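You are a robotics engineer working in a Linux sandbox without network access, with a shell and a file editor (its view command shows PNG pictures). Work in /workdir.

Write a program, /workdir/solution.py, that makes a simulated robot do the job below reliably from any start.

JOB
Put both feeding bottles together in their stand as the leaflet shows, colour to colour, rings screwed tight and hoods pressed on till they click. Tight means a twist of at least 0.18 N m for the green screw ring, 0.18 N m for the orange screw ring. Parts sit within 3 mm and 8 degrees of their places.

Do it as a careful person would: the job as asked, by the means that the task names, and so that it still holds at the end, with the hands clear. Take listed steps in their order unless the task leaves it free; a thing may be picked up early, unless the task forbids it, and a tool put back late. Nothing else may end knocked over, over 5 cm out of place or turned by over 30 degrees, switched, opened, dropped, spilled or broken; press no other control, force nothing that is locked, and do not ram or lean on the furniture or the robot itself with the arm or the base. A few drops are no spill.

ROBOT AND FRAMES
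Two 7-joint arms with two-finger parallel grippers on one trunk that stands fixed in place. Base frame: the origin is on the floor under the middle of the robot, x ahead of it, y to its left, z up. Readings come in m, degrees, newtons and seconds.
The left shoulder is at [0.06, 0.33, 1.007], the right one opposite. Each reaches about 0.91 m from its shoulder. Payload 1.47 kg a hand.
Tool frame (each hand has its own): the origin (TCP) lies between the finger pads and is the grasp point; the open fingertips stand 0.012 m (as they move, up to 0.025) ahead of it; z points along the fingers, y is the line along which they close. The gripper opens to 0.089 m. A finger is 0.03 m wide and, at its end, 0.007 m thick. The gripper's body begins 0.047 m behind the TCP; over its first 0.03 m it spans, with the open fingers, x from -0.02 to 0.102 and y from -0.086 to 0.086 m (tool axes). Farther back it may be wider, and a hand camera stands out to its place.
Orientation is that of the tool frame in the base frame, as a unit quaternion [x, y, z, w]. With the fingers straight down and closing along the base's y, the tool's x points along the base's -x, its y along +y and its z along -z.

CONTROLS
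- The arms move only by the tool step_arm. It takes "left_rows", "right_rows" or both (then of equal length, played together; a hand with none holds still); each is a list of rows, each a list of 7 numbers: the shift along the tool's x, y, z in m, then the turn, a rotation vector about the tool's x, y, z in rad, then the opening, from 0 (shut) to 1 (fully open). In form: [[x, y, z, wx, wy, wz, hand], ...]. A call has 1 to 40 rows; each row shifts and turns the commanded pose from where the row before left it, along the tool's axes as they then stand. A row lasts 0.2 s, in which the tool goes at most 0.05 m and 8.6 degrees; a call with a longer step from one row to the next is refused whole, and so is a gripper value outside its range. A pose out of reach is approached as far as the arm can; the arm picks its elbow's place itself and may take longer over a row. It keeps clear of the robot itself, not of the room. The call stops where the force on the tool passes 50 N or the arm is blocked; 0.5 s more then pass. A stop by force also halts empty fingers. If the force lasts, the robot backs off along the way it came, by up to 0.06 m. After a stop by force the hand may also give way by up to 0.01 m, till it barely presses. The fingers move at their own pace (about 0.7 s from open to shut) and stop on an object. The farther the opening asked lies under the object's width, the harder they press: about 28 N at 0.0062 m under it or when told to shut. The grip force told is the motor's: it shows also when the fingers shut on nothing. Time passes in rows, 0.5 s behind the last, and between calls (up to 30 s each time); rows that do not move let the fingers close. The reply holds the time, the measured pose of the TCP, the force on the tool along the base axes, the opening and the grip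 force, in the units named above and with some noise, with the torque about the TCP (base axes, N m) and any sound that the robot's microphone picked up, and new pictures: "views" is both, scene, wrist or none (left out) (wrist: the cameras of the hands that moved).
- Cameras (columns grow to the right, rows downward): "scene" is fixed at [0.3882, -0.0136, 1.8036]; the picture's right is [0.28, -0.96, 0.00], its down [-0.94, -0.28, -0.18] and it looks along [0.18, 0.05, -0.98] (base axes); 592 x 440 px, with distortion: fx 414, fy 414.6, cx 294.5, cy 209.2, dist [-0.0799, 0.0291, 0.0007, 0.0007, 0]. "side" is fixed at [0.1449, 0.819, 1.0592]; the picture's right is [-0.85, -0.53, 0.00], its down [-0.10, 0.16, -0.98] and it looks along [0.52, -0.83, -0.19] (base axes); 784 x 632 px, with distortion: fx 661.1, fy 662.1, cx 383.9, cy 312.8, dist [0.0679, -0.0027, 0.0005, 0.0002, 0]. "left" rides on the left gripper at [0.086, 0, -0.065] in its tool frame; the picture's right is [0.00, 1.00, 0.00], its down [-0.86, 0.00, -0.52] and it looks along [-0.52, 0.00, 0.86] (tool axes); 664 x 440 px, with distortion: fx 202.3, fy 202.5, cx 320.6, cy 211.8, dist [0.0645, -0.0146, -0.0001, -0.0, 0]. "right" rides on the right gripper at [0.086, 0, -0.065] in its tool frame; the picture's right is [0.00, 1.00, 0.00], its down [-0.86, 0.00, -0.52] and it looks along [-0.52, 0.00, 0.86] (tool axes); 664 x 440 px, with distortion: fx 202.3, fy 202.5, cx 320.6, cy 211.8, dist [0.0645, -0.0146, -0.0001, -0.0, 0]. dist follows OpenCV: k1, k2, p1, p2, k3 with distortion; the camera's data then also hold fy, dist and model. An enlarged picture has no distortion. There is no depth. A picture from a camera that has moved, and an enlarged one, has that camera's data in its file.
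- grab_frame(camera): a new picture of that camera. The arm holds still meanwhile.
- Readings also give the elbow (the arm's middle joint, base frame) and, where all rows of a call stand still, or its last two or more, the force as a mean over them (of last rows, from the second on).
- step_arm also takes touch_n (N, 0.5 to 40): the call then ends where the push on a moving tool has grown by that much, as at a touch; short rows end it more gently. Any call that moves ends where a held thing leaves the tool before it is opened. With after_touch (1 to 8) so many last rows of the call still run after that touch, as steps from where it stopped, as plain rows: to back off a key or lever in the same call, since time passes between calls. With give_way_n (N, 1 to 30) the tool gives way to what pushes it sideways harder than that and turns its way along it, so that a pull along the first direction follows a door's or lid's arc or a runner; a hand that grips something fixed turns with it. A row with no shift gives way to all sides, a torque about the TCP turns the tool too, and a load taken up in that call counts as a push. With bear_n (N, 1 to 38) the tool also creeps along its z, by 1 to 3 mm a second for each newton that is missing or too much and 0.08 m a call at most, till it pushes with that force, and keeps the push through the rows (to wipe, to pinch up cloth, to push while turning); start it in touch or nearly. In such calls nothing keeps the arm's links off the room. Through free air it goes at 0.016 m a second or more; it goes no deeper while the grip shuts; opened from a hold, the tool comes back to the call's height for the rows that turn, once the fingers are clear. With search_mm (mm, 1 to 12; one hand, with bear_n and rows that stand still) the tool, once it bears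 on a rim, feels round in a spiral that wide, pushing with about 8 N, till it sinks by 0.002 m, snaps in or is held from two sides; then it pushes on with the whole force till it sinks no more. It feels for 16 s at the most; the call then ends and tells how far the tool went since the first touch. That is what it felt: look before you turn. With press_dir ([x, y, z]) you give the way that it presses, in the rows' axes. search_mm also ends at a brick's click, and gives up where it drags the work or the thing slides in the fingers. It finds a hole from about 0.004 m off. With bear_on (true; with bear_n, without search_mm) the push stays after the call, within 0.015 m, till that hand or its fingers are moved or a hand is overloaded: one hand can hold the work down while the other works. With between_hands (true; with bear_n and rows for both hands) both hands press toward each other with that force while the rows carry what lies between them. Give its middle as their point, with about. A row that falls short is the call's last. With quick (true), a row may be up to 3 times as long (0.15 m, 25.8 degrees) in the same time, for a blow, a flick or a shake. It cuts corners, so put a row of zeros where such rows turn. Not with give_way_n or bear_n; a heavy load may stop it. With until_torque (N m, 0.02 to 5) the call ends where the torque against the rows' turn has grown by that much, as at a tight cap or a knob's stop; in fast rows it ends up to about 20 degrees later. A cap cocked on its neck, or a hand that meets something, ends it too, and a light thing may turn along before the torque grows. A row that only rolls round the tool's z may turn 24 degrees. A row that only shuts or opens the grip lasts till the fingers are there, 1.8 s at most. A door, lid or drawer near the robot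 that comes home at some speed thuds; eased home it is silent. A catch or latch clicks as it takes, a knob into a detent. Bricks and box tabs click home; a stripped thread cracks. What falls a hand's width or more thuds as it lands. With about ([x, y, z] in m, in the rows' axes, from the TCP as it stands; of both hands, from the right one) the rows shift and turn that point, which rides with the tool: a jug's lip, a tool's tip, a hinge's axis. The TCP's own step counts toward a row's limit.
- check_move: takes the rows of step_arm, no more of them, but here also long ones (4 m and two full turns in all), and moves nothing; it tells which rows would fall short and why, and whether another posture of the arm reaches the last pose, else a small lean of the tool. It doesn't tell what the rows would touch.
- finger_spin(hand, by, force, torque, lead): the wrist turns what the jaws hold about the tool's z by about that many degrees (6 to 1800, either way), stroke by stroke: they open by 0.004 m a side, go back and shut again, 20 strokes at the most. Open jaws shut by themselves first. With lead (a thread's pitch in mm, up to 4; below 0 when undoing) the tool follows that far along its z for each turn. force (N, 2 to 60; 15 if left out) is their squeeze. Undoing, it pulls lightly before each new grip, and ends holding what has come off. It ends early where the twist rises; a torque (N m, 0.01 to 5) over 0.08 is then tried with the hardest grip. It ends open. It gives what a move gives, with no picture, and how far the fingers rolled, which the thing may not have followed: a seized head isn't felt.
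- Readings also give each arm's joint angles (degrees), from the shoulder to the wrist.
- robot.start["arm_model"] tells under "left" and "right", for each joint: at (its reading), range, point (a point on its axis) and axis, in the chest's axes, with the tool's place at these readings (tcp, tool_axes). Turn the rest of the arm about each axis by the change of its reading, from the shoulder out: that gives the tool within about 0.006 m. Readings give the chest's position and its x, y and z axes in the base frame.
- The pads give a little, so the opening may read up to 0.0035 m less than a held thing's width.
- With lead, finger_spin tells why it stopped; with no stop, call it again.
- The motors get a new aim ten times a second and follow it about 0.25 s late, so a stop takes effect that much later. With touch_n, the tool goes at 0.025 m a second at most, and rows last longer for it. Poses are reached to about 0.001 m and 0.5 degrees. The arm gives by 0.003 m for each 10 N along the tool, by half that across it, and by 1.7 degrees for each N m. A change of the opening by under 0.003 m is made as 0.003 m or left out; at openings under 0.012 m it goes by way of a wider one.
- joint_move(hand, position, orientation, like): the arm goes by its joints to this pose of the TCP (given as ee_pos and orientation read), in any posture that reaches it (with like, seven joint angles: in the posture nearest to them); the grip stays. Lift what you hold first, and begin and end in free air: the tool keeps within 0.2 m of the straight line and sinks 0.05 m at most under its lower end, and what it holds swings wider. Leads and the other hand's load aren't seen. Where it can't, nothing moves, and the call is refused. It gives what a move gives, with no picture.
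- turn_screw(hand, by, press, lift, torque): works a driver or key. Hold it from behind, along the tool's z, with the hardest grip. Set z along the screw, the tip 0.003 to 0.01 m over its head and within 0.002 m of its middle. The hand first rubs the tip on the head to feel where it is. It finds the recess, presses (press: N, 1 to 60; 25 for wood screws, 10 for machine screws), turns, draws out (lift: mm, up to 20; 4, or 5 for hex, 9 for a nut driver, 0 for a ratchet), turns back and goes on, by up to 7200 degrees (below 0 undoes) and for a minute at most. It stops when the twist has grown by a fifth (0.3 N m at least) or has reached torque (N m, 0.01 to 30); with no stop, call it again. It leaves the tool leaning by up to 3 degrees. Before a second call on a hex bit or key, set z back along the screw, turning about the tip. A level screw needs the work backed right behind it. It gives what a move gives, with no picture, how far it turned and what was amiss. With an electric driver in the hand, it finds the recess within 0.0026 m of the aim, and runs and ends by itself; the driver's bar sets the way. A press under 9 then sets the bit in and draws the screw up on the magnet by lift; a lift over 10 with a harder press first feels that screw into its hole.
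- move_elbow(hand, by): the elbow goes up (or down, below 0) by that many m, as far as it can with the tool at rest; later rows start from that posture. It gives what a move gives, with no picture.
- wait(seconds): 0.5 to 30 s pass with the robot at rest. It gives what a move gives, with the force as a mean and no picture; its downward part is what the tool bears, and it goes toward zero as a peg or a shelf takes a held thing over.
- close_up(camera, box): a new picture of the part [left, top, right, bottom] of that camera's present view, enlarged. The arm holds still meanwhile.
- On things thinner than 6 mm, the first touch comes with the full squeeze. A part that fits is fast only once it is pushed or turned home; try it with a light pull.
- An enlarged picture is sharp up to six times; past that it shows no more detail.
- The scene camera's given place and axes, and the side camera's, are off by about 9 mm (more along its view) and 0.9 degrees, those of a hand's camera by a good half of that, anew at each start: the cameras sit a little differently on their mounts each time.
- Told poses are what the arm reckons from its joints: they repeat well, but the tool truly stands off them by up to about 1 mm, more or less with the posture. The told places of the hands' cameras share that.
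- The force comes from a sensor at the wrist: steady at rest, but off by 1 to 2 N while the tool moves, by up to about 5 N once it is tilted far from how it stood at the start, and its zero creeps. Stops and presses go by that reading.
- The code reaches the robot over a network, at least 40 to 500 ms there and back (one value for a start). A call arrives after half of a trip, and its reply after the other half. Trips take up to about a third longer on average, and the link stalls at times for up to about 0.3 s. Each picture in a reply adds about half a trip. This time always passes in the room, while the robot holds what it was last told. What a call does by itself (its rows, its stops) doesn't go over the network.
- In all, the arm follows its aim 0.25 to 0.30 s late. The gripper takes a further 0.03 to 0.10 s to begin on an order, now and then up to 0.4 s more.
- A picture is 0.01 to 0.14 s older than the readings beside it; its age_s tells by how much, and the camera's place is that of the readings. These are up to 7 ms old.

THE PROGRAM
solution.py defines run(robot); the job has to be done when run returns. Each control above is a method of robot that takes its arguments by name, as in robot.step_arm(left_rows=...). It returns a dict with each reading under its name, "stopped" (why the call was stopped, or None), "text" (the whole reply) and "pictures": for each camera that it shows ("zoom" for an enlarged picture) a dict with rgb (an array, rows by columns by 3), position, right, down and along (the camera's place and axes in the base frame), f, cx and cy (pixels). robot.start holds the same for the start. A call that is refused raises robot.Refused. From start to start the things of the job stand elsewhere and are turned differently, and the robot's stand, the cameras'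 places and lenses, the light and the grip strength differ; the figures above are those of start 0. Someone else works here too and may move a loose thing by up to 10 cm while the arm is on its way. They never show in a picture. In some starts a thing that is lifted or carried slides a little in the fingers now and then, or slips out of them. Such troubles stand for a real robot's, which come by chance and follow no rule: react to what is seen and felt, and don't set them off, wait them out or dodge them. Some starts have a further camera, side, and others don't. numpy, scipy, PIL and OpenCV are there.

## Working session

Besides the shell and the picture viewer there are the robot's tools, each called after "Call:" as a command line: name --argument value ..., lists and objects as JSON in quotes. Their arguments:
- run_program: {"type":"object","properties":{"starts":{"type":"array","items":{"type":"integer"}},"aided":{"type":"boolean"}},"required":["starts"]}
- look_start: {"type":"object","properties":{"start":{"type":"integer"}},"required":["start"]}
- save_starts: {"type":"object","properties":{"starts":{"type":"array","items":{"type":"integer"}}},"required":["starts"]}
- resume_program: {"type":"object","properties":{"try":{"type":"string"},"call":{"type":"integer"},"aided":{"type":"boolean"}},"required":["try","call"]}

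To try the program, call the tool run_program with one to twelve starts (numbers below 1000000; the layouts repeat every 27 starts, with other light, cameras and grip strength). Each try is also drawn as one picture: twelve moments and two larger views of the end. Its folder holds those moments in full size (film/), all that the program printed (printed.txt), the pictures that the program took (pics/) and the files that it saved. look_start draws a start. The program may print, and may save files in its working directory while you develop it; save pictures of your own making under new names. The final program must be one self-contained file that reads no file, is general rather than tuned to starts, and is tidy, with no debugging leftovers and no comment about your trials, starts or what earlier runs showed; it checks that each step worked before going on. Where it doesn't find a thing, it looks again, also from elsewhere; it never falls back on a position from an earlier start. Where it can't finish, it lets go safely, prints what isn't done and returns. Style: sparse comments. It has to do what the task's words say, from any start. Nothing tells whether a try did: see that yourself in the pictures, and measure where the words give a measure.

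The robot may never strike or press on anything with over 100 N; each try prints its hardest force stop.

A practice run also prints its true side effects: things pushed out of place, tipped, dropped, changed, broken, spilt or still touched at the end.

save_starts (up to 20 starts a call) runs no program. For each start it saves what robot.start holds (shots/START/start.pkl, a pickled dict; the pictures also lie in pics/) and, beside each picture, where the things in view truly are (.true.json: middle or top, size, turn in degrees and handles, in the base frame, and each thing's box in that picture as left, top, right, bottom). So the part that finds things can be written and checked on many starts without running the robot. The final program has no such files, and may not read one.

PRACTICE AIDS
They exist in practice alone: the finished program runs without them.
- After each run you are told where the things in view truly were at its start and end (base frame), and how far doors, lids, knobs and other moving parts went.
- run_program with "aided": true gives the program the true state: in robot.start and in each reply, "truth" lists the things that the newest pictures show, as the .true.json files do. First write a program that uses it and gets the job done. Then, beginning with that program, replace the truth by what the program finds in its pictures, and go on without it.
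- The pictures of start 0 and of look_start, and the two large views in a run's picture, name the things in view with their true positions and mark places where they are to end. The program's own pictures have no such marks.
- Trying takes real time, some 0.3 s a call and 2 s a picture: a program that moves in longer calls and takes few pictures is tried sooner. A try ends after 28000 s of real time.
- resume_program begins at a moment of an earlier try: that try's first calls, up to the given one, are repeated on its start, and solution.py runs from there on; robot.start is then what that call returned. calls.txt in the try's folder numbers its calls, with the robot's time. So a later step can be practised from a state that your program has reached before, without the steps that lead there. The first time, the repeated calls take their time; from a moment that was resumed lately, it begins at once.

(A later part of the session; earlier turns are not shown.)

```bash
cd /workdir && cat src/30_vision.py src/40_survey.py src/50_scene.py
```

```text
# ---------------------------------------------------------------- seeing

MOUNT = pose((0.0863, 0, -0.065), turn(Y, -31.13) @ turn(UP, 90))


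def ramp(value, low, high):
    return np.clip((value - low) / (high - low), 0, 1)


def chroma(image):
    return -np.diff(np.log(image + 8.0), axis=-1)


class Sight:
    """A pinhole camera with the picture's lens data, and the spheres of the robot that stand in its way."""

    def __init__(self, picture, camera, robot):
        self.axes, self.eye, self.robot = camera[:3, :3], camera[:3, 3], robot
        self.f, self.centre = picture["f"], np.array([picture["cx"], picture["cy"]])
        self.size = np.array(picture["rgb"].shape[1::-1])

    def project(self, points):
        local = (points - self.eye) @ self.axes
        return self.centre + self.f * local[..., :2] / np.maximum(local[..., 2:], MM)

    def frames(self, points):
        uv = self.project(points)
        above_palm = uv[..., 1] < self.centre[1] + 0.82 * self.f
        return np.all((uv > 3) & (uv < self.size - 4), -1) & above_palm

    def shows(self, points, things):
        """Which points lie in the picture with neither the robot nor the things before them."""
        rays, depth = unit(points - self.eye), np.linalg.norm(points - self.eye, axis=1)
        centres, radii = self.robot[:, :3] - self.eye, self.robot[:, 3] + 1.5 * MM
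        ahead = np.minimum(np.maximum(rays @ centres.T, 0), depth[:, None])
        free = self.frames(points) & np.all(np.sum(centres ** 2, 1) - (2 * rays @ centres.T - ahead) * ahead > radii ** 2, 1)
        steps = np.arange(1.5 * MM, min(0.17, depth.min(initial=1)), 2.5 * MM)[:, None]
        for thing in things:
            aside = np.linalg.norm(np.cross(rays, thing.middle - self.eye), axis=1)
            near = free & (aside < thing.shape.reach)
            if near.any():
                free[near] = thing.distance(points[near, None] - steps * rays[near, None]).min(1) > -0.1 * MM
        return free


class View(Sight):
    """An enlarged picture, with its colours sorted into paints by how they differ from the table's wood."""

    def __init__(self, picture, camera, wood=(0, 0), robot=np.zeros((0, 4))):
        super().__init__(picture, camera, robot)
        self.image = cv2.GaussianBlur(picture["rgb"].astype(np.float32), (0, 0), 1)
        red, yellow = np.moveaxis(chroma(self.image) - np.float32(wood), -1, 0)
        warm, lime = (red + yellow) / 2, yellow - red
        light = self.image.max(-1) / np.median(self.image.max(-1))
        blue = ramp(yellow, -0.36, -0.5) * ramp(red, -0.33, -0.47)
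        self.paints = {
            "blue": blue,
            "green": ramp(lime, 0.35, 0.55) * ramp(red, -0.15, -0.3) * ramp(yellow, -0.15, 0),
            "orange": ramp(warm, 0.02, 0.22) * ramp(red, -0.02, 0.06) * ramp(lime, -0.45, -0.3) * ramp(light, 0.4, 0.7),
            "tan": ramp(lime, 0.07, 0.15) * ramp(lime, 0.45, 0.35) * ramp(red, 0.14, 0.07),
            "white": ramp(warm, -0.12, -0.2) * ramp(np.abs(lime), 0.25, 0.15) * (1 - blue) * ramp(light, 0.45, 0.65),
            "wood": ramp(np.abs(warm), 0.19, 0.11) * ramp(np.abs(lime), 0.2, 0.12)}

    def share(self, points, paints):
        """How much each point's pixel looks like its paint; the points' last but one axis runs with the paints."""
        uv, found = self.project(points), np.zeros(points.shape[:-1])
        for paint in np.unique(paints):
            found[..., paints == paint] = sample(self.paints[paint], uv[..., paints == paint, :])
        return found

    def edges(self, points, normals, paints, span):
        """The offset along each normal to the best edge within the span, a trust in it, and the size of a pixel."""
        pixel = MM / np.linalg.norm(self.project(points + MM * normals) - self.project(points), axis=1)
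        half = int(max(2, span / np.median(pixel)))
        offsets = np.arange(-half - 3, half + 4)[:, None] * pixel
        line = points + offsets[..., None] * normals
        colours = sample(self.image, self.project(line))
        slope = np.linalg.norm(colours[3:-1] - colours[1:-3], axis=-1)
        peak = (slope[1:-1] >= slope[:-2]) & (slope[1:-1] > slope[2:])
        trust = peak * (1 - np.exp(-slope[1:-1] / 25))
        if paints is not None:
            share = self.share(line, paints)
            trust *= share[:-6] * (1 - 0.75 * share[6:])
        best, each = np.argmax(trust * (1 - 0.4 * np.linspace(-1, 1, len(trust))[:, None] ** 2), 0), np.arange(len(points))
        before, at, after = (slope[best + k, each] for k in range(3))
        fine = np.clip((before - after) / np.minimum(2 * (before - 2 * at + after), -1e-6), -0.5, 0.5)
        return offsets[best + 3, each] + fine * pixel, trust[best, each], pixel


def fit(T, pivot, outline, views, spread, axes=np.eye(3), spans=(3, 2, 1, 0.6)):
    """Move the pose T till its outline lies on the pictures' edges.

    `outline(T, view)` gives points, tangents, outward sides and paints. `spread` is how far the pose may
    be off along (mm) and about (degrees) the given axes through the pivot. Returns the pose and the share
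    of the outline that the pictures bear out."""
    spread = np.array(spread, float) * np.repeat([MM, np.pi / 180], 3) + 1e-9
    state, moved, support = np.zeros(6), T, 0.0
    for span in np.array(spans) * MM:
        rows = []
        for view in views:
            points, tangents, sides, paints = outline(moved, view)
            if len(points) > 5:
                normals = unit(np.cross(tangents, points - view.eye))
                normals *= np.where(np.sum(normals * sides, 1) < 0, -1, 1)[:, None]
                lever = np.cross(points - pivot - axes @ state[:3], normals)
                rows.append((np.hstack([normals @ axes, lever @ axes]), *view.edges(points, normals, paints, span)))
        if not rows:
            return T, 0.0
        J, offsets, trust, pixel = (np.concatenate(column) for column in zip(*rows))
        noise, step = 0.4 * pixel + 0.1 * MM, np.zeros(6)
        for width in (1, 0.7, 0.5, 0.35, 0.35):
            weight = trust / (1 + ((offsets - J @ step) / np.maximum(width * span, noise)) ** 2) ** 2 / (2 * noise) ** 2
            step = np.linalg.solve(J.T @ (weight[:, None] * J) + np.diag(spread ** -2),
                                   J.T @ (weight * offsets) - state / spread ** 2)
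        state += step
        moved = shifted(about(pivot, Rotation.from_rotvec(axes @ state[3:]).as_matrix()) @ T, axes @ state[:3])
        support = np.mean((np.abs(offsets - J @ step) < 3 * noise) & (trust > 0.03))
    return moved, support


def visible_outline(thing, sight, others):
    found = thing.outline(sight)
    seen = sight.shows(found[0] + 0.3 * MM * unit(found[2]), [thing, *others])
    return [column[seen] for column in found]


def fit_thing(thing, views, others, spread, **options):
    T, support = fit(thing.pose, thing.middle, lambda T, view: visible_outline(thing.at(T), view, others),
                     views, spread, **options)
    return thing.at(T), support


def finger_outline(width):
    """The straight edges of the fingers that the hand camera sees: points, tangents, outward sides (tool frame)."""
    edges = [((15.32, 3, -2.2), (15.32, 5.5, -2.2), 3), ((15.32, 7.03, -4), (15.32, 7.03, -15), 10),
             ((11, 0.08, -1.03), (-11, 0.08, -1.03), 14), ((-15.29, 0.08, -7), (-15.29, 0.08, -29), 14),
             ((7.22, 14, -13), (7.22, 14, -23), 8), ((7.22, 11.5, -11.2), (7.22, 13.2, -11.2), 2)]
    lines = [np.linspace(*edge) * MM for edge in edges]
    points, tangents = np.vstack(lines), np.vstack([np.gradient(line, axis=0) for line in lines])
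    finger = np.array([points + (0, width / 2, fingertip(width)), tangents, points - (0, 0.004, -0.017)])
    return np.concatenate([finger, finger * (1, -1, 1)], 1)


def calibrate(pictures, widths):
    """The hand camera's true pose on the tool, from pictures of the fingers at these openings."""
    outlines = {View(picture, MOUNT): finger_outline(width) for picture, width in zip(pictures, widths)}
    shifts, score = lattice(*[np.arange(-15, 16) * MM] * 3, 0)[:, None, :3], 0
    for view, outline in outlines.items():
        points, tangents, sides = outline[:, ::2]
        normals = unit(np.cross(tangents, points - view.eye))
        normals *= np.sign(np.sum(normals * sides, 1))[:, None] * MM
        light = cv2.GaussianBlur(np.log(view.image.max(-1) + 10), (0, 0), 1.7)
        inner, outer = (sample(light, view.project(shifts + points + side * normals)) for side in (-1, 1))
        score += np.clip(outer - inner, -0.5, 0.5).mean(1)

    def outline(T, view):
        points, tangents, sides = outlines[view]
        seen = view.frames(apply(T, points))
        return apply(T, points)[seen], tangents[seen] @ T[:3, :3].T, sides[seen], None

    T, support = fit(pose(shifts[score.argmax(), 0]), MOUNT[:3, 3], outline, list(outlines), (4, 4, 4, 0.35, 0.35, 0.35),
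                     spans=(2, 1.5, 1, 0.7, 0.5, 0.5))
    return inverse(T) @ MOUNT, support


def stencil(parts, view, others):
    """Points in space that should show each paint of the parts, and points just beside them that should not."""
    middle = np.mean([part.middle for part in parts], 0)
    reach = max(np.linalg.norm(part.middle - middle) + part.shape.reach for part in parts) + 6 * MM
    across = np.arange(-reach, reach, max(2 * MM, reach / 17))
    targets = apply(along(middle, middle - view.eye), lattice(across, across, [0], 0)[:, :3])
    rays = unit(targets - view.eye)
    points = targets - reach * rays
    closest, least = points.copy(), np.ones(len(rays))
    for _ in range(22):
        gap = np.min([part.distance(points) for part in parts], 0)
        closest[gap < least], least = points[gap < least], np.minimum(gap, least)
        points += np.where(gap < 0.3 * MM, 0, np.maximum(gap, MM))[:, None] * rays
    keep = (least < 0.3 * MM) | ((least > MM) & (least < 6 * MM))
    keep[keep] = view.shows(closest[keep], others)
    points, inside = closest[keep], least[keep] < 0.3 * MM
    owner, paints = np.argmin([part.distance(points) for part in parts], 0), np.zeros(len(points), "U6")
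    for index, part in enumerate(parts):
        own = part.shape.paint((points[owner == index] - part.foot) @ part.pose[:3, :3])
        paints[owner == index] = np.where(own == "own", part.colour, own)
    return points, paints, inside


def match(parts, views, others, shifts=np.zeros((1, 3))):
    """How well the parts, moved by each shift, cover their colours in the pictures: 1 at best, NaN if unseen."""
    rows = []
    for view in views:
        points, paints, inside = stencil(parts, view, others)
        rows.append((view.share(points + shifts[:, None], paints).T, paints, inside))
    share, paints, inside = (np.concatenate(column) for column in zip(*rows))
    if inside.sum() < 25 or inside.all():
        return np.full(len(shifts), np.nan)
    kinds = [inside & (paints == paint) for paint in np.unique(paints[inside])]
    cover = np.average([share[kind].mean(0) for kind in kinds], 0, [np.sqrt(kind.sum()) for kind in kinds])
    return cover - share[~inside].mean(0)


def search(parts, views, others, pivot, turns, span, axes=np.eye(3)):
    """The best of these turns about the axes' z and of the shifts across it: the score and the motion."""
    steps = np.linspace(-span, span, 9)
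    shifts, best = lattice(steps, steps, [0], 0)[:, :3] @ axes.T, (-1.0, np.eye(4))
    for degrees in turns:
        motion = about(pivot, turn(axes[:, 2], degrees))
        scores = np.nan_to_num(match([part.at(motion @ part.pose) for part in parts], views, others, shifts), nan=-1)
        if scores.max() > best[0]:
            best = scores.max(), shifted(motion, shifts[scores.argmax()])
    return best


# ---------------------------------------------------------------- surveying the table

CELL, TALLEST = 0.005, 0.27
GRID = np.stack(np.meshgrid(np.arange(0.2, 1.15, CELL), np.arange(-0.8, 0.7, CELL), [TABLE], indexing="ij"), -1)[:, :, 0]


def resting_ways(shape):
    """The attitudes in which a shape stays on the table, its base first, each posed with its middle over the origin."""
    if isinstance(shape, Blocks) or shape is SHAPES["socket"]:
        return [pose((0, 0, TABLE))]
    rim = np.vstack([shape.starts, shape.starts * (-1, 1)])
    ways = []
    for *normal, depth in ConvexHull(rim).equations:
        feet = rim[np.abs(rim @ normal + depth) < 1e-6]
        lean = np.degrees(np.arctan2(normal[0], -normal[1]))
        side = (feet - (0, shape.balance)) @ (-normal[1], normal[0])
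        if normal[0] > -1e-6 and side.min() < -2 * MM and side.max() > 2 * MM and np.ptp(side) > 0.3 * shape.height:
            axes = turn(Y, abs(lean))
            ways.append(pose((-axes[0, 2] * shape.balance, 0, TABLE - depth), axes))
    return sorted(ways, key=lambda T: -T[2, 2])


def best_views(views, point, count):
    framed = [view for view in views if view.frames(point + lattice(*[(-0.02, 0.02)] * 3, 0)[:, :3]).all()]
    return sorted(framed, key=lambda view: np.linalg.norm(view.eye - point))[:count]


def blobs(views, thing, count):
    """Places on the table over which the thing's main paint gathers in all views."""
    points = GRID + UP * (thing.foot[2] + thing.axis[2] * thing.shape.balance - TABLE)
    paint = "white" if thing.kind == "bottle" else thing.colour
    framed = [view.frames(points) for view in views]
    total = sum(seen * sample(view.paints[paint], view.project(points)) for view, seen in zip(views, framed))
    cover, size = (total / np.maximum(sum(framed), 1.3)) ** 2, min(thing.shape.radius, 0.045) / CELL
    score = ndimage.uniform_filter(cover, int(2 * size)) - 1.3 * ndimage.uniform_filter(cover, int(3.5 * size))
    score = ndimage.gaussian_filter(score, 1)
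    peaks = (score == ndimage.maximum_filter(score, 9)) & (score > 0.01)
    return GRID[peaks][np.argsort(-score[peaks])[:count]] - UP * TABLE


def settle(parts, views, others, span, turning):
    """Search round the parts' place on the table, coarsely first; the score and the motion."""
    motion, score = np.eye(4), -1.0
    for turns in (range(0, 360, 20), (-10, -5, 0, 5, 10), (-2, 0, 2)):
        moved = [part.at(motion @ part.pose) for part in parts]
        pivot = moved[0].foot + moved[0].axis * moved[0].shape.balance
        score, step = search(moved, views, others, pivot, turns if turning else [0], span)
        motion, span = step @ motion, span / 3.5
        if score < 0.25:
            break
    return score, motion


def refine(thing, views, others, spread=3):
    """Fit a thing that rests on the table; one that lies may also turn and rock."""
    lying = abs(thing.axis[2]) < 0.99
    return fit_thing(thing, views, others, (spread, spread, 2, 5, 5, 5) if lying else (spread, spread, 0, 0, 0, 0))


def sightings(thing, views, known, ways):
    """The places where the thing may rest, each with a rating."""
    found = []
    for way in ways:
        for place in blobs(views, thing.at(way), 10):
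            trial = thing.at(shifted(way, place))
            near = best_views(views, trial.middle, 4)
            if near and not any(overlap(trial, other) for other in known):
                score, motion = settle([trial], near, known, 0.018, thing.kind == "rack" or abs(way[2, 2]) < 0.99)
                trial, support = trial.at(motion @ trial.pose), 1
                if score > 0.25 and thing.kind != "rack":
                    trial, support = refine(trial, near, known)
                found.append((score * support * (score > 0.25), trial))
    return found


def overlap(thing, other):
    return np.linalg.norm((thing.middle - other.middle)[:2]) < 0.022


def locate(wanted, views, known, ways):
    """Give the wanted things the best-rated places that nothing else has taken."""
    known, rated = list(known), []
    for thing in {str(thing): thing for thing in wanted}.values():
        rated += sightings(thing, views, known, resting_ways(thing.shape)[ways])
    for rating, trial in sorted(rated, key=lambda sighting: -sighting[0]):
        thing = next((thing for thing in wanted if thing.pose is None and str(thing) == str(trial)), None)
        if thing and rating > (0.7 if thing.kind == "rack" else 0.15) and not any(overlap(trial, other) for other in known):
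            thing.pose = trial.pose
            known.append(thing)


def unexplained(view, things):
    """Two maps of the picture: bare wood, and what is neither wood, nor the robot, nor one of the things."""
    taken = np.zeros(view.size[::-1], np.uint8)
    for thing in things:
        outline = cv2.convexHull(np.clip(view.project(apply(thing.pose, thing.shape.cloud)), -5e3, 5e3).astype(np.int32))
        cv2.fillConvexPoly(taken, outline, 1)
    for *centre, radius in np.vstack([view.robot, TRUNK]):
        depth = (centre - view.eye) @ view.axes[:, 2]
        if depth > radius:
            cv2.circle(taken, view.project(np.array(centre)).astype(int).tolist(), int(1.4 * view.f * radius / depth), 1, -1)
    taken = cv2.dilate(taken, np.ones((11, 11), np.uint8)) > 0
    patches, _ = ndimage.label(ndimage.binary_opening(view.paints["wood"] > 0.4, iterations=2) | taken)
    wood = (patches > 0) & (np.bincount(patches.ravel())[patches] > 8000)
    return np.stack([wood & ~taken, ~wood & ~taken], -1).astype(np.float32)


def clutter_heights(views, things):
    """How high everything else on the table may stand over each cell of the grid."""
    maps = [unexplained(view, things) for view in views]

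    def filled(cells, level, witnesses):
        points, cells = GRID[cells] + UP * level, cells.copy()
        wood, strange = sum(view.frames(points)[:, None] * sample(found, view.project(points))
                            for view, found in zip(views, maps)).T
        cells[cells] = (wood < 0.5) & (strange > witnesses - 0.5)
        return ndimage.binary_opening(cells, np.ones((3, 3)))

    standing = filled(GRID[..., 0] > 0.3, 0, 2)
    groups, _ = ndimage.label(standing)
    wide = [k for k, box in enumerate(ndimage.find_objects(groups), 1) if (box[1].stop - box[1].start) * CELL > 0.28]
    # The wide ones are leaflets, which lean back from their front edge.
    leaflets = np.maximum.accumulate(np.isin(groups, wide), 0)
    heights = np.minimum(1.75 * CELL * np.cumsum(leaflets, 0), TALLEST)
    standing &= ~leaflets
    for level in np.arange(0.01, TALLEST, 0.01):
        heights[standing] = np.maximum(heights[standing], level)
        overhang = filled(ndimage.binary_dilation(standing, np.ones((3, 3))), level, 2) if level < 0.07 else False
        standing = filled(standing, level, 0) | overhang
    return heights


class Scene:
    """What is known of the table. A thing whose pose is None has yet to be found."""

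    def __init__(self):
        self.rack, self.plate = Thing("rack", "white"), Thing("plate", "white")
        self.stacks = {colour: [Thing("socket", colour)] for colour in COLOURS}
        self.loose = [Thing(kind, PAINTS.get(kind, colour)) for kind in SEATS for colour in COLOURS]
        self.area = None
        self.set_clutter(np.full(GRID.shape[:2], TALLEST))

    def missing(self):
        return [thing for thing in self.loose + [stack[0] for stack in self.stacks.values()] if thing.pose is None]

    def things(self, *but):
        every = [self.rack, self.plate, *self.loose, *itertools.chain(*self.stacks.values())]
        return [thing for thing in every if thing.pose is not None and thing not in but]

    def set_clutter(self, heights):
        free = np.arange(0, TALLEST + 0.13, 0.01) >= heights[..., None] + np.where(heights > 0, 0.005, 0)[..., None]
        self.field = ndimage.distance_transform_edt(free, sampling=(CELL, CELL, 0.01)) - CELL / 2

    def set_plate(self):
        green, orange = (stack[0].foot for stack in self.stacks.values())
        self.plate.pose = pose((green + orange) / 2, turn(UP, np.degrees(np.arctan2(*(orange - green)[1::-1]))))

    def room(self, spheres, but=(), enough=0.03):
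        """The least gap between each set of spheres and all that stands on the table."""
        centres, radii = spheres[..., :3], spheres[..., 3]
        cells = np.moveaxis((centres - GRID[0, 0]) / (CELL, CELL, 0.01), -1, 0)
        clutter = ndimage.map_coordinates(self.field, cells, order=1, mode="nearest")
        return (np.minimum(clutter, gap_to(self.things(*but), centres, radii + enough)) - radii).min(-1)


def headroom(spheres):
    return (spheres[..., 2] - spheres[..., 3]).min(-1) - TABLE
```

```bash
cd /workdir && cat src/60_rig.py src/70_plan.py
```

```text
# ---------------------------------------------------------------- moving the robot

class Hand:
    def __init__(self, start, name):
        self.name, self.side = name, 1 if name == "left" else -1
        self.arm, self.lens = Arm(start, name), start["pictures"][name]
        self.camera, self.wood = MOUNT, (0, 0)
        self.held = self.grip = self.grasp = None
        self.read(start)
        self.aim, self.order = self.pose, FULL_OPENING
        self.parking = self.posture((0.36, 0.45, 1.08), 0)

    def read(self, reply):
        position, quaternion, joints, self.force, self.torque, self.opening = (
            np.array(reply[f"{self.name}_{key}"])
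            for key in ("ee_pos", "orientation", "joint angles", "wrist_force", "ft_torque", "opening"))
        self.pose, self.joints = pose(position, Rotation.from_quat(quaternion).as_matrix()), np.radians(joints)
        if self.held:
            self.held.pose = self.pose @ self.grip

    def posture(self, position, tilt):
        """Joint angles for a place on the hand's own side, with the camera outward."""
        return self.arm.postures(pose(np.multiply(position, (1, self.side, 1)), tool_axes(180, -tilt))[None])[0][0]

    def spheres(self):
        """The gripper and its load, in the tool frame."""
        load = with_radii(apply(self.grip, self.held.shape.cloud), 2 * MM) if self.held else np.zeros((0, 4))
        return np.vstack([hand_spheres(self.opening), load])

    def body(self, q):
        return np.vstack([carried(self.arm.forward(q), self.spheres()), self.arm.spheres(q)])


class Rig:
    def __init__(self, robot, scene):
        self.robot, self.scene, self.sounds = robot, scene, []
        self.hands = [Hand(robot.start, name) for name in HANDS]
        self.setbacks, self.random = 0, np.random.default_rng(0)

    def chance(self, shape):
        return self.random.normal(0, 3 * self.setbacks, shape)

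    def other(self, hand):
        return self.hands[hand is self.hands[0]]

    def call(self, control, **arguments):
        try:
            reply = getattr(self.robot, control)(**arguments)
        except self.robot.Refused as refusal:
            raise Trouble(f"{control} was refused: {refusal}") from None
        for hand in self.hands:
            if f"{hand.name}_ee_pos" in reply:
                hand.read(reply)
        self.sounds.append(str(reply.get("heard")))
        return reply

    def play(self, hand, path, **options):
        """Lead the tool through the poses, one a row; tells why it stopped early, if it did."""
        path = np.concatenate([[hand.aim], path])
        steps = inverse(path[:-1]) @ path[1:]
        rows = np.column_stack([steps[:, :3, 3], Rotation.from_matrix(steps[:, :3, :3]).as_rotvec(),
                                np.full(len(steps), min(hand.order / FULL_OPENING, 1))])
        for first in range(0, len(rows), 40):
            stopped = self.call("step_arm", **{f"{hand.name}_rows": rows[first:first + 40].tolist()}, **options)["stopped"]
            if stopped:
                hand.aim = hand.pose
                if "left the tool" in stopped:
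                    raise Trouble(stopped)
                return stopped
        hand.aim = path[-1]
        return None

    def slide(self, hand, goal, step=0.03, **options):
        """Move the tool straight through free air."""
        stopped = self.play(hand, line(hand.aim, goal, step), **options)
        if stopped or np.linalg.norm((hand.pose - goal)[:3, 3]) > 5 * MM:
            hand.aim = hand.pose
            raise Trouble(stopped or f"the {hand.name} hand fell short")
        hand.aim = between(goal, hand.pose, 3)[0]

    def lower(self, hand, goal, slowly):
        """Go down toward the goal, the last stretch slowly; tells whether the tool met something."""
        above = shifted(goal, UP * min(slowly, (hand.aim - goal)[2, 3]))
        return bool(self.play(hand, np.concatenate([line(hand.aim, above, 4 * MM), line(above, goal, MM)]), touch_n=3.5))

    def jaws(self, hand, width):
        hand.order = width
        self.play(hand, [hand.aim] * 2)

    def clearance(self, hand, q):
        """How clear the arm, its gripper and its load are of everything else at these joint angles."""
        tool, links = carried(hand.arm.forward(q), hand.spheres()), hand.arm.spheres(q)[..., 3:, :]
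        every, other = np.concatenate([tool, links], -2), self.other(hand)
        return np.min([self.scene.room(every, [hand.held]), 2 * headroom(every),
                       apart(every, np.vstack([other.body(other.joints), TRUNK])) - 0.01], 0)

    def route(self, hand, goal):
        """Joint angles to pass through on a clear way to the goal."""
        ends = np.array([hand.joints, goal])
        tools, snug = hand.arm.forward(ends), self.clearance(hand, ends)

        @functools.cache
        def clear(a, b):
            q = np.linspace(nodes[a], nodes[b], 3 + int(np.abs(nodes[b] - nodes[a]).sum() / 0.05))
            way = np.linalg.norm(hand.arm.forward(q)[:, None, :3, 3] - tools[:, :3, 3], axis=-1)
            return np.all(self.clearance(hand, q) > np.minimum(0.025, (snug - MM + 0.15 * (way - 0.01)).min(1)))

        nodes, detours = [*ends, hand.parking, hand.posture((0.45, 0.2, 1.15), 0)], []
        for q, tool in zip(ends, tools):
            inward = unit((hand.arm.shoulder - tool[:3, 3]) * (1, 1, 0))
            offsets = lattice((0, 0.04, 0.12), [0], (0.04, 0.1, 0.2), 0)[:, :3] @ np.array([inward, Y, UP])
            raised, reached = hand.arm.solve(shifted(tool, offsets), q, 10, posture=False)
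            detours.append([()] + [(len(nodes) + k,) for k in range(reached.sum())])
            nodes += list(raised[reached])
        ways = [(0, *leave, *via, *arrive, 1) for leave, arrive in itertools.product(*detours) for via in ((), (2,), (3,))]
        for way in sorted(ways, key=lambda way: 0.3 * len(way) + np.abs(np.diff([nodes[k] for k in way], axis=0)).sum()):
            if all(clear(a, b) for a, b in zip(way, way[1:])):
                return [q for a, b in zip(way, way[1:]) for q in np.linspace(
                    nodes[a], nodes[b], 2 + int(np.abs(nodes[b] - nodes[a])[:6].max() / 1.3))[1:]]
        raise Trouble(f"the {hand.name} hand has no clear way")

    def travel(self, hand, goal):
        for q in self.route(hand, goal):
            self.swing(hand, q)
        self.call("wait", seconds=0.5)

    def swing(self, hand, q, splits=2):
        """Go straight through joint space; where the robot will not, in two halves."""
        T = hand.arm.forward(q)
        try:
            stopped = self.call("joint_move", hand=hand.name, position=T[:3, 3].tolist(), like=np.degrees(q).tolist(),
                                orientation=Rotation.from_matrix(T[:3, :3]).as_quat().tolist())["stopped"]
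        except Trouble:
            if not splits:
                raise
            for goal in ((hand.joints + q) / 2, q):
                self.swing(hand, goal, splits - 1)
            return
        hand.aim = hand.pose if stopped else T
        if stopped:
            raise Trouble(stopped)

    def park(self, hand):
        if np.linalg.norm((hand.arm.forward(hand.parking) - hand.pose)[:3, 3]) > 0.02:
            self.travel(hand, hand.parking)

    def blinds(self, hand, tool):
        """The spheres of the robot that may hide things from the hand's camera."""
        other = self.other(hand)
        return np.vstack([carried(tool, hand_spheres(hand.opening)[:-4]), carried(other.pose, hand_spheres(other.opening))])

    def sight(self, hand, tool):
        return Sight(hand.lens, tool @ hand.camera, self.blinds(hand, tool))

    def picture(self, hand, box):
        return self.call("close_up", camera=hand.name, box=[int(side) for side in box])["pictures"]["zoom"]

    def view(self, hand, box):
        picture = self.picture(hand, box)
        axes = Rotation.from_matrix(np.column_stack([picture[key] for key in ("right", "down", "along")]))
        hand.pose = pose(picture["position"], axes.as_matrix()) @ inverse(MOUNT)
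        if hand.held:
            hand.held.pose = hand.pose @ hand.grip
        return View(picture, hand.pose @ hand.camera, hand.wood, self.blinds(hand, hand.pose))

    def look(self, hand, things, margin=0.012):
        """An enlarged picture of the things."""
        sight = self.sight(hand, hand.pose)
        points = np.vstack([apply(thing.pose, thing.shape.cloud) for thing in things])
        uv = np.clip(sight.project(points[:, None] + margin * np.vstack([sight.axes.T[:2], -sight.axes.T[:2]])), 0, sight.size)
        low, high = uv.min((0, 1)), uv.max((0, 1))
        half = sight.size / 2 * max(1 / 6, *(high - low) / sight.size)
        middle = np.clip((low + high) / 2, half, sight.size - half)
        return self.view(hand, [*middle - half, *middle + half])

    def calibrate(self, hand):
        """Find how the camera truly sits on the gripper, and the colour of the table's wood."""
        for place in ((0.68, 0.14, 1.08), (0.62, 0.05, 1.08), (0.58, 0.2, 1.1)):
            self.travel(hand, hand.posture(place, 45))
            pictures, widths = [], []
            for width in (0.3 * FULL_OPENING, FULL_OPENING):
                self.jaws(hand, width)
                pictures.append(self.picture(hand, [170, 225, 470, 424]))
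                widths.append(hand.opening)
            table = pictures[-1]["rgb"][:300].astype(np.float32)
            hand.wood = np.median(chroma(table)[table.max(-1) > 70], 0)
            hand.camera, support = calibrate(pictures, widths)
            if support > 0.85:
                return
        raise Trouble(f"the {hand.name} camera does not show the fingers clearly")


# ---------------------------------------------------------------- choosing grasps

PAD, PLAY, RISE = 0.0153, 0.01, 0.13
WRISTS = (0, -100, 100)
ROLLS = pose(axes=turn(UP, np.arange(0, -360, -15)))
# A grasp: the width that is gripped, the opening to ask for, and the tool's poses on the part (roll, variant).
Grasp = collections.namedtuple("Grasp", "width order grips")
Plan = collections.namedtuple("Plan", "cost hand grasp grip joints")


def grip_poses(width, floor, tilts, inset=1):
    """Tool poses on a part, tilted from its axis (camera up), with the pads' lowest corner at the floor's height."""
    tilts = np.asarray(tilts, float)
    axes, side = tool_axes(0, -tilts), np.sign(tilts)
    corner = np.column_stack([-side * PAD, 0 * side, np.full(len(side), fingertip(width))])
    inward = np.column_stack([side * np.interp(abs(tilts), (0, 30), (PAD, 0.006)), 0 * side,
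                              -np.interp(abs(tilts), (45, 90), (0.004, 0.012))])
    offset = axes @ corner[..., None] + inset * (axes @ inward[..., None]) * np.array([[1], [1], [0]])
    return ROLLS[:, None] @ pose(floor * UP - offset[..., 0], axes)


def grasp_of(width, order, floors, tilts=range(-30, 91, 15), **options):
    return Grasp(width, order, np.concatenate([grip_poses(width, floor, tilts, **options) for floor in floors], 1))


GRASPS = {"bottle": grasp_of(0.054, 0.046, [0.056]),
          "vent tube": grasp_of(0.02, 0.009, [0.0635]),
          "teat": grasp_of(0.031, 0.024, [0.0045]),
          "screw ring": grasp_of(0.0546, 0.046, [0.0025]),
          "hood": grasp_of(0.0548, 0.0485, [0.004])}
BY_STEM = Grasp(0.007, 0, ROLLS[:, None] @ np.array([
    pose((0, 0, 0.028), tool_axes(0, tilt)) @ pose((0, 0, depth - fingertip(0.007)))
    for tilt in (-105, -90, -75, 75, 90, 105) for depth in (0.005, 0.008)]))
HOLDING = grasp_of(0.054, 0.044, (0.029, 0.037), (65, 75, 85))
SCREWING = grasp_of(0.0546, 0.046, [-0.002], range(-15, 46, 15))
PRESSING = grasp_of(0.013, 0.013, [SHAPES["hood"].height], range(0, 46, 15), inset=0)


def squeeze(room):
    return np.where(room < 2 * MM, np.inf, 40 * ramp(room, 12 * MM, 2 * MM) ** 2)


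def posture_cost(rig, hand, q, but):
    arm, links = hand.arm, hand.arm.spheres(q)[..., 3:, :]
    room = np.min([rig.scene.room(links, but), headroom(links), apart(links, TRUNK)], 0)
    return (squeeze(room / 2) + 25 * ramp(arm.slack(q), 25, 0) ** 2 + 25 * ramp(np.degrees(q[..., 3]), 55, 25) ** 2
            + np.abs(q[..., [2, 4, 6]]) @ (2, 1, 1))


def rate(rig, hand, tools, width, rise, but):
    """The cost of coming straight down into each tool pose, and the joint angles from which that way begins."""
    shape, tools, arm = tools.shape[:-2], tools.reshape(-1, 4, 4), hand.arm
    lean = angle(tools[:, :3, 2], -UP)
    cost, joints = np.where((lean < 100) & (arm.stretch(tools) < 0.645), 0.15 * lean, np.inf), np.zeros((len(tools), 7))
    live = np.flatnonzero(np.isfinite(cost))
    if len(live):
        shut = carried(tools[live], hand_spheres(width))
        lifts = rise * np.linspace(0, 1, 9)[:, None, None] ** 1.7 * UP
        swept = carried(shifted(tools[live], lifts), hand_spheres(width + PLAY))
        room = np.minimum(rig.scene.room(swept, but, 12 * MM).min(0), rig.scene.room(shut, but, 12 * MM))
        cost[live] += squeeze(room) + squeeze(4 * headroom(shut))
    live = np.flatnonzero(np.isfinite(cost))
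    if len(live):
        tops, reached = arm.postures(shifted(tools[live], rise * UP), WRISTS)
        path, good = arm.follow(tops, shifted(np.tile(tools[live], (len(WRISTS), 1, 1)),
                                              rise * np.linspace(1, 0, 4)[:, None, None] * UP))
        strain = np.where(reached & good, posture_cost(rig, hand, path, but).max(0), np.inf).reshape(len(WRISTS), -1)
        cost[live] += strain.min(0)
        joints[live] = tops.reshape(len(WRISTS), -1, 7)[strain.argmin(0), np.arange(len(live))]
    return cost.reshape(shape), joints.reshape(*shape, 7)


def cheapest(rig, hand, grasp, grips, cost, joints):
    """The plan of least cost; after a setback chance has a say, so that the next try differs."""
    cost = cost + rig.chance(cost.shape)
    best = np.unravel_index(np.argmin(cost), cost.shape)
    return Plan(cost[best], hand, grasp, grips[best], joints[best])


def seat_pose(part, stack):
    return pose((*stack[min(1, len(stack) - 1)].foot[:2], TABLE + SEATS[part.kind]))


def drop_height(part, stack):
    """How far the part has to go down to its seat from just above the stack."""
    return max(thing.foot[2] + thing.shape.height for thing in stack) + 0.012 - TABLE - SEATS[part.kind]


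def plan_pick(rig, hand, part, grasp, stack=None):
    """How to take the part; if a stack is given, so that the same hand can seat it there."""
    cost, joints = rate(rig, hand, part.pose @ grasp.grips, grasp.width, RISE, [part])
    usable = np.isfinite(cost).any(0)
    if stack and usable.any():
        cost[:, usable] += rate(rig, hand, seat_pose(part, stack) @ grasp.grips[:, usable], grasp.width,
                                drop_height(part, stack), [part, *stack])[0].min(0)
    return cheapest(rig, hand, grasp, grasp.grips, cost, joints)


def best(plans):
    return min(plans, key=lambda plan: plan.cost)


def plan_transfer(rig, part, stack):
    return best(plan_pick(rig, hand, part, GRASPS[part.kind], stack) for hand in rig.hands)


def plan_put(rig, hand, stack):
    """A free place on the table for the part in the hand, from which it is easily brought to the stack."""
    part, scene, options = hand.held, rig.scene, []
    spots = GRID[::4, ::4].reshape(-1, 3)
    spots = spots[(spots[:, :2] @ scene.area[:, :2].T + scene.area[:, 2]).max(1) < -0.01]
    room = np.minimum(scene.room(with_radii(spots[:, None] + 0.015 * UP, 0), [part], 0.09), 0.09)
    wish = np.linalg.norm(spots[:, :2] - (0.5, part.foot[1] / 3), axis=1) - 6 * room + rig.chance(len(spots)) / 100
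    present = part.pose
    while len(options) < 6 and np.isfinite(wish).any():
        spot = spots[wish.argmin()]
        wish[np.linalg.norm(spots - spot, axis=1) < 0.07] = np.inf
        for way in resting_ways(part.shape):
            if way[2, 2] > -0.5:
                places = pose(spot - TABLE * UP) @ ROLLS[:, None] @ way @ (ROLLS if way[2, 2] < 0.99 else ROLLS[:1])
                cost, joints = rate(rig, hand, places @ inverse(hand.grip), hand.grasp.width, RISE, [part])
                for roll in np.argsort(cost.min(1))[:12:4]:
                    plan = cheapest(rig, hand, hand.grasp, places[roll], cost[roll], joints[roll])
                    if np.isfinite(plan.cost):
                        part.pose = plan.grip
                        options.append(plan._replace(cost=plan.cost + min(plan_transfer(rig, part, stack).cost, 200)))
                        part.pose = present
    if not options:
        raise Trouble(f"there is no place to put the {part} down")
    return best(options)


def plan_hold(rig, stack):
    """A side grasp on the bottle for one hand, and a stroke round the ring for the other that keeps clear of it."""
    bottle, ring, holds, grips = stack[1], stack[-1], HOLDING.grips, SCREWING.grips
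    found = np.inf, None, None, 0
    for holder in rig.hands:
        screwer = rig.other(holder)
        hold_cost, hold_joints = rate(rig, holder, bottle.pose @ holds, HOLDING.width, RISE + 0.02, stack)
        tools = shifted(pose(ring.foot) @ grips, -THREAD * UP)
        cost, joints = rate(rig, screwer, tools, SCREWING.width, RISE, stack)
        for steps in (6, 3):
            strokes = np.array([np.roll(tools, -k, 0) for k in range(steps + 1)])
            stroke_cost = np.max([np.roll(cost, -k, 0) for k in range(steps + 1)], 0) + 8 * (6 - steps)
            live = np.isfinite(stroke_cost)
            if not live.any():
                continue
            way = np.concatenate([shifted(strokes[0, live], RISE * np.array([2, 1])[:, None, None] / 3 * UP), strokes[:, live]])
            path, good = screwer.arm.follow(joints[live], way)
            stroke_cost = np.where(good, stroke_cost[live] + posture_cost(rig, screwer, path, stack).max(0) / 2, np.inf)
            jaws, links = carried(way, hand_spheres(SCREWING.width + PLAY)), screwer.arm.spheres(path)
            for flat in np.argsort(hold_cost, None)[:25]:
                hold = np.unravel_index(flat, hold_cost.shape)
                worth = np.flatnonzero(hold_cost[hold] + stroke_cost < found[0])
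                if len(worth):
                    tool = bottle.pose @ holds[hold]
                    q = holder.arm.solve(tool[None], hold_joints[hold], 10, posture=False)[0][0]
                    fingers, arm = carried(tool, hand_spheres(HOLDING.width)), holder.arm.spheres(q)
                    room = np.min([apart(jaws[:, worth], fingers), apart(jaws[:, worth], arm) / 3,
                                   apart(links[:, worth], np.vstack([fingers, arm])) / 4], (0, 1))
                    total = hold_cost[hold] + stroke_cost[worth] + squeeze(room) + rig.chance(room.shape)
                    if total.min() < found[0]:
                        k = worth[total.argmin()]
                        found = (total.min(), Plan(hold_cost[hold], holder, HOLDING, holds[hold], hold_joints[hold]),
                                 Plan(stroke_cost[k], screwer, SCREWING, grips[live][k], joints[live][k]), 15 * steps)
    if found[1] is None:
        raise Trouble(f"the two hands find no room at the {bottle}")
    return found[1:]
```

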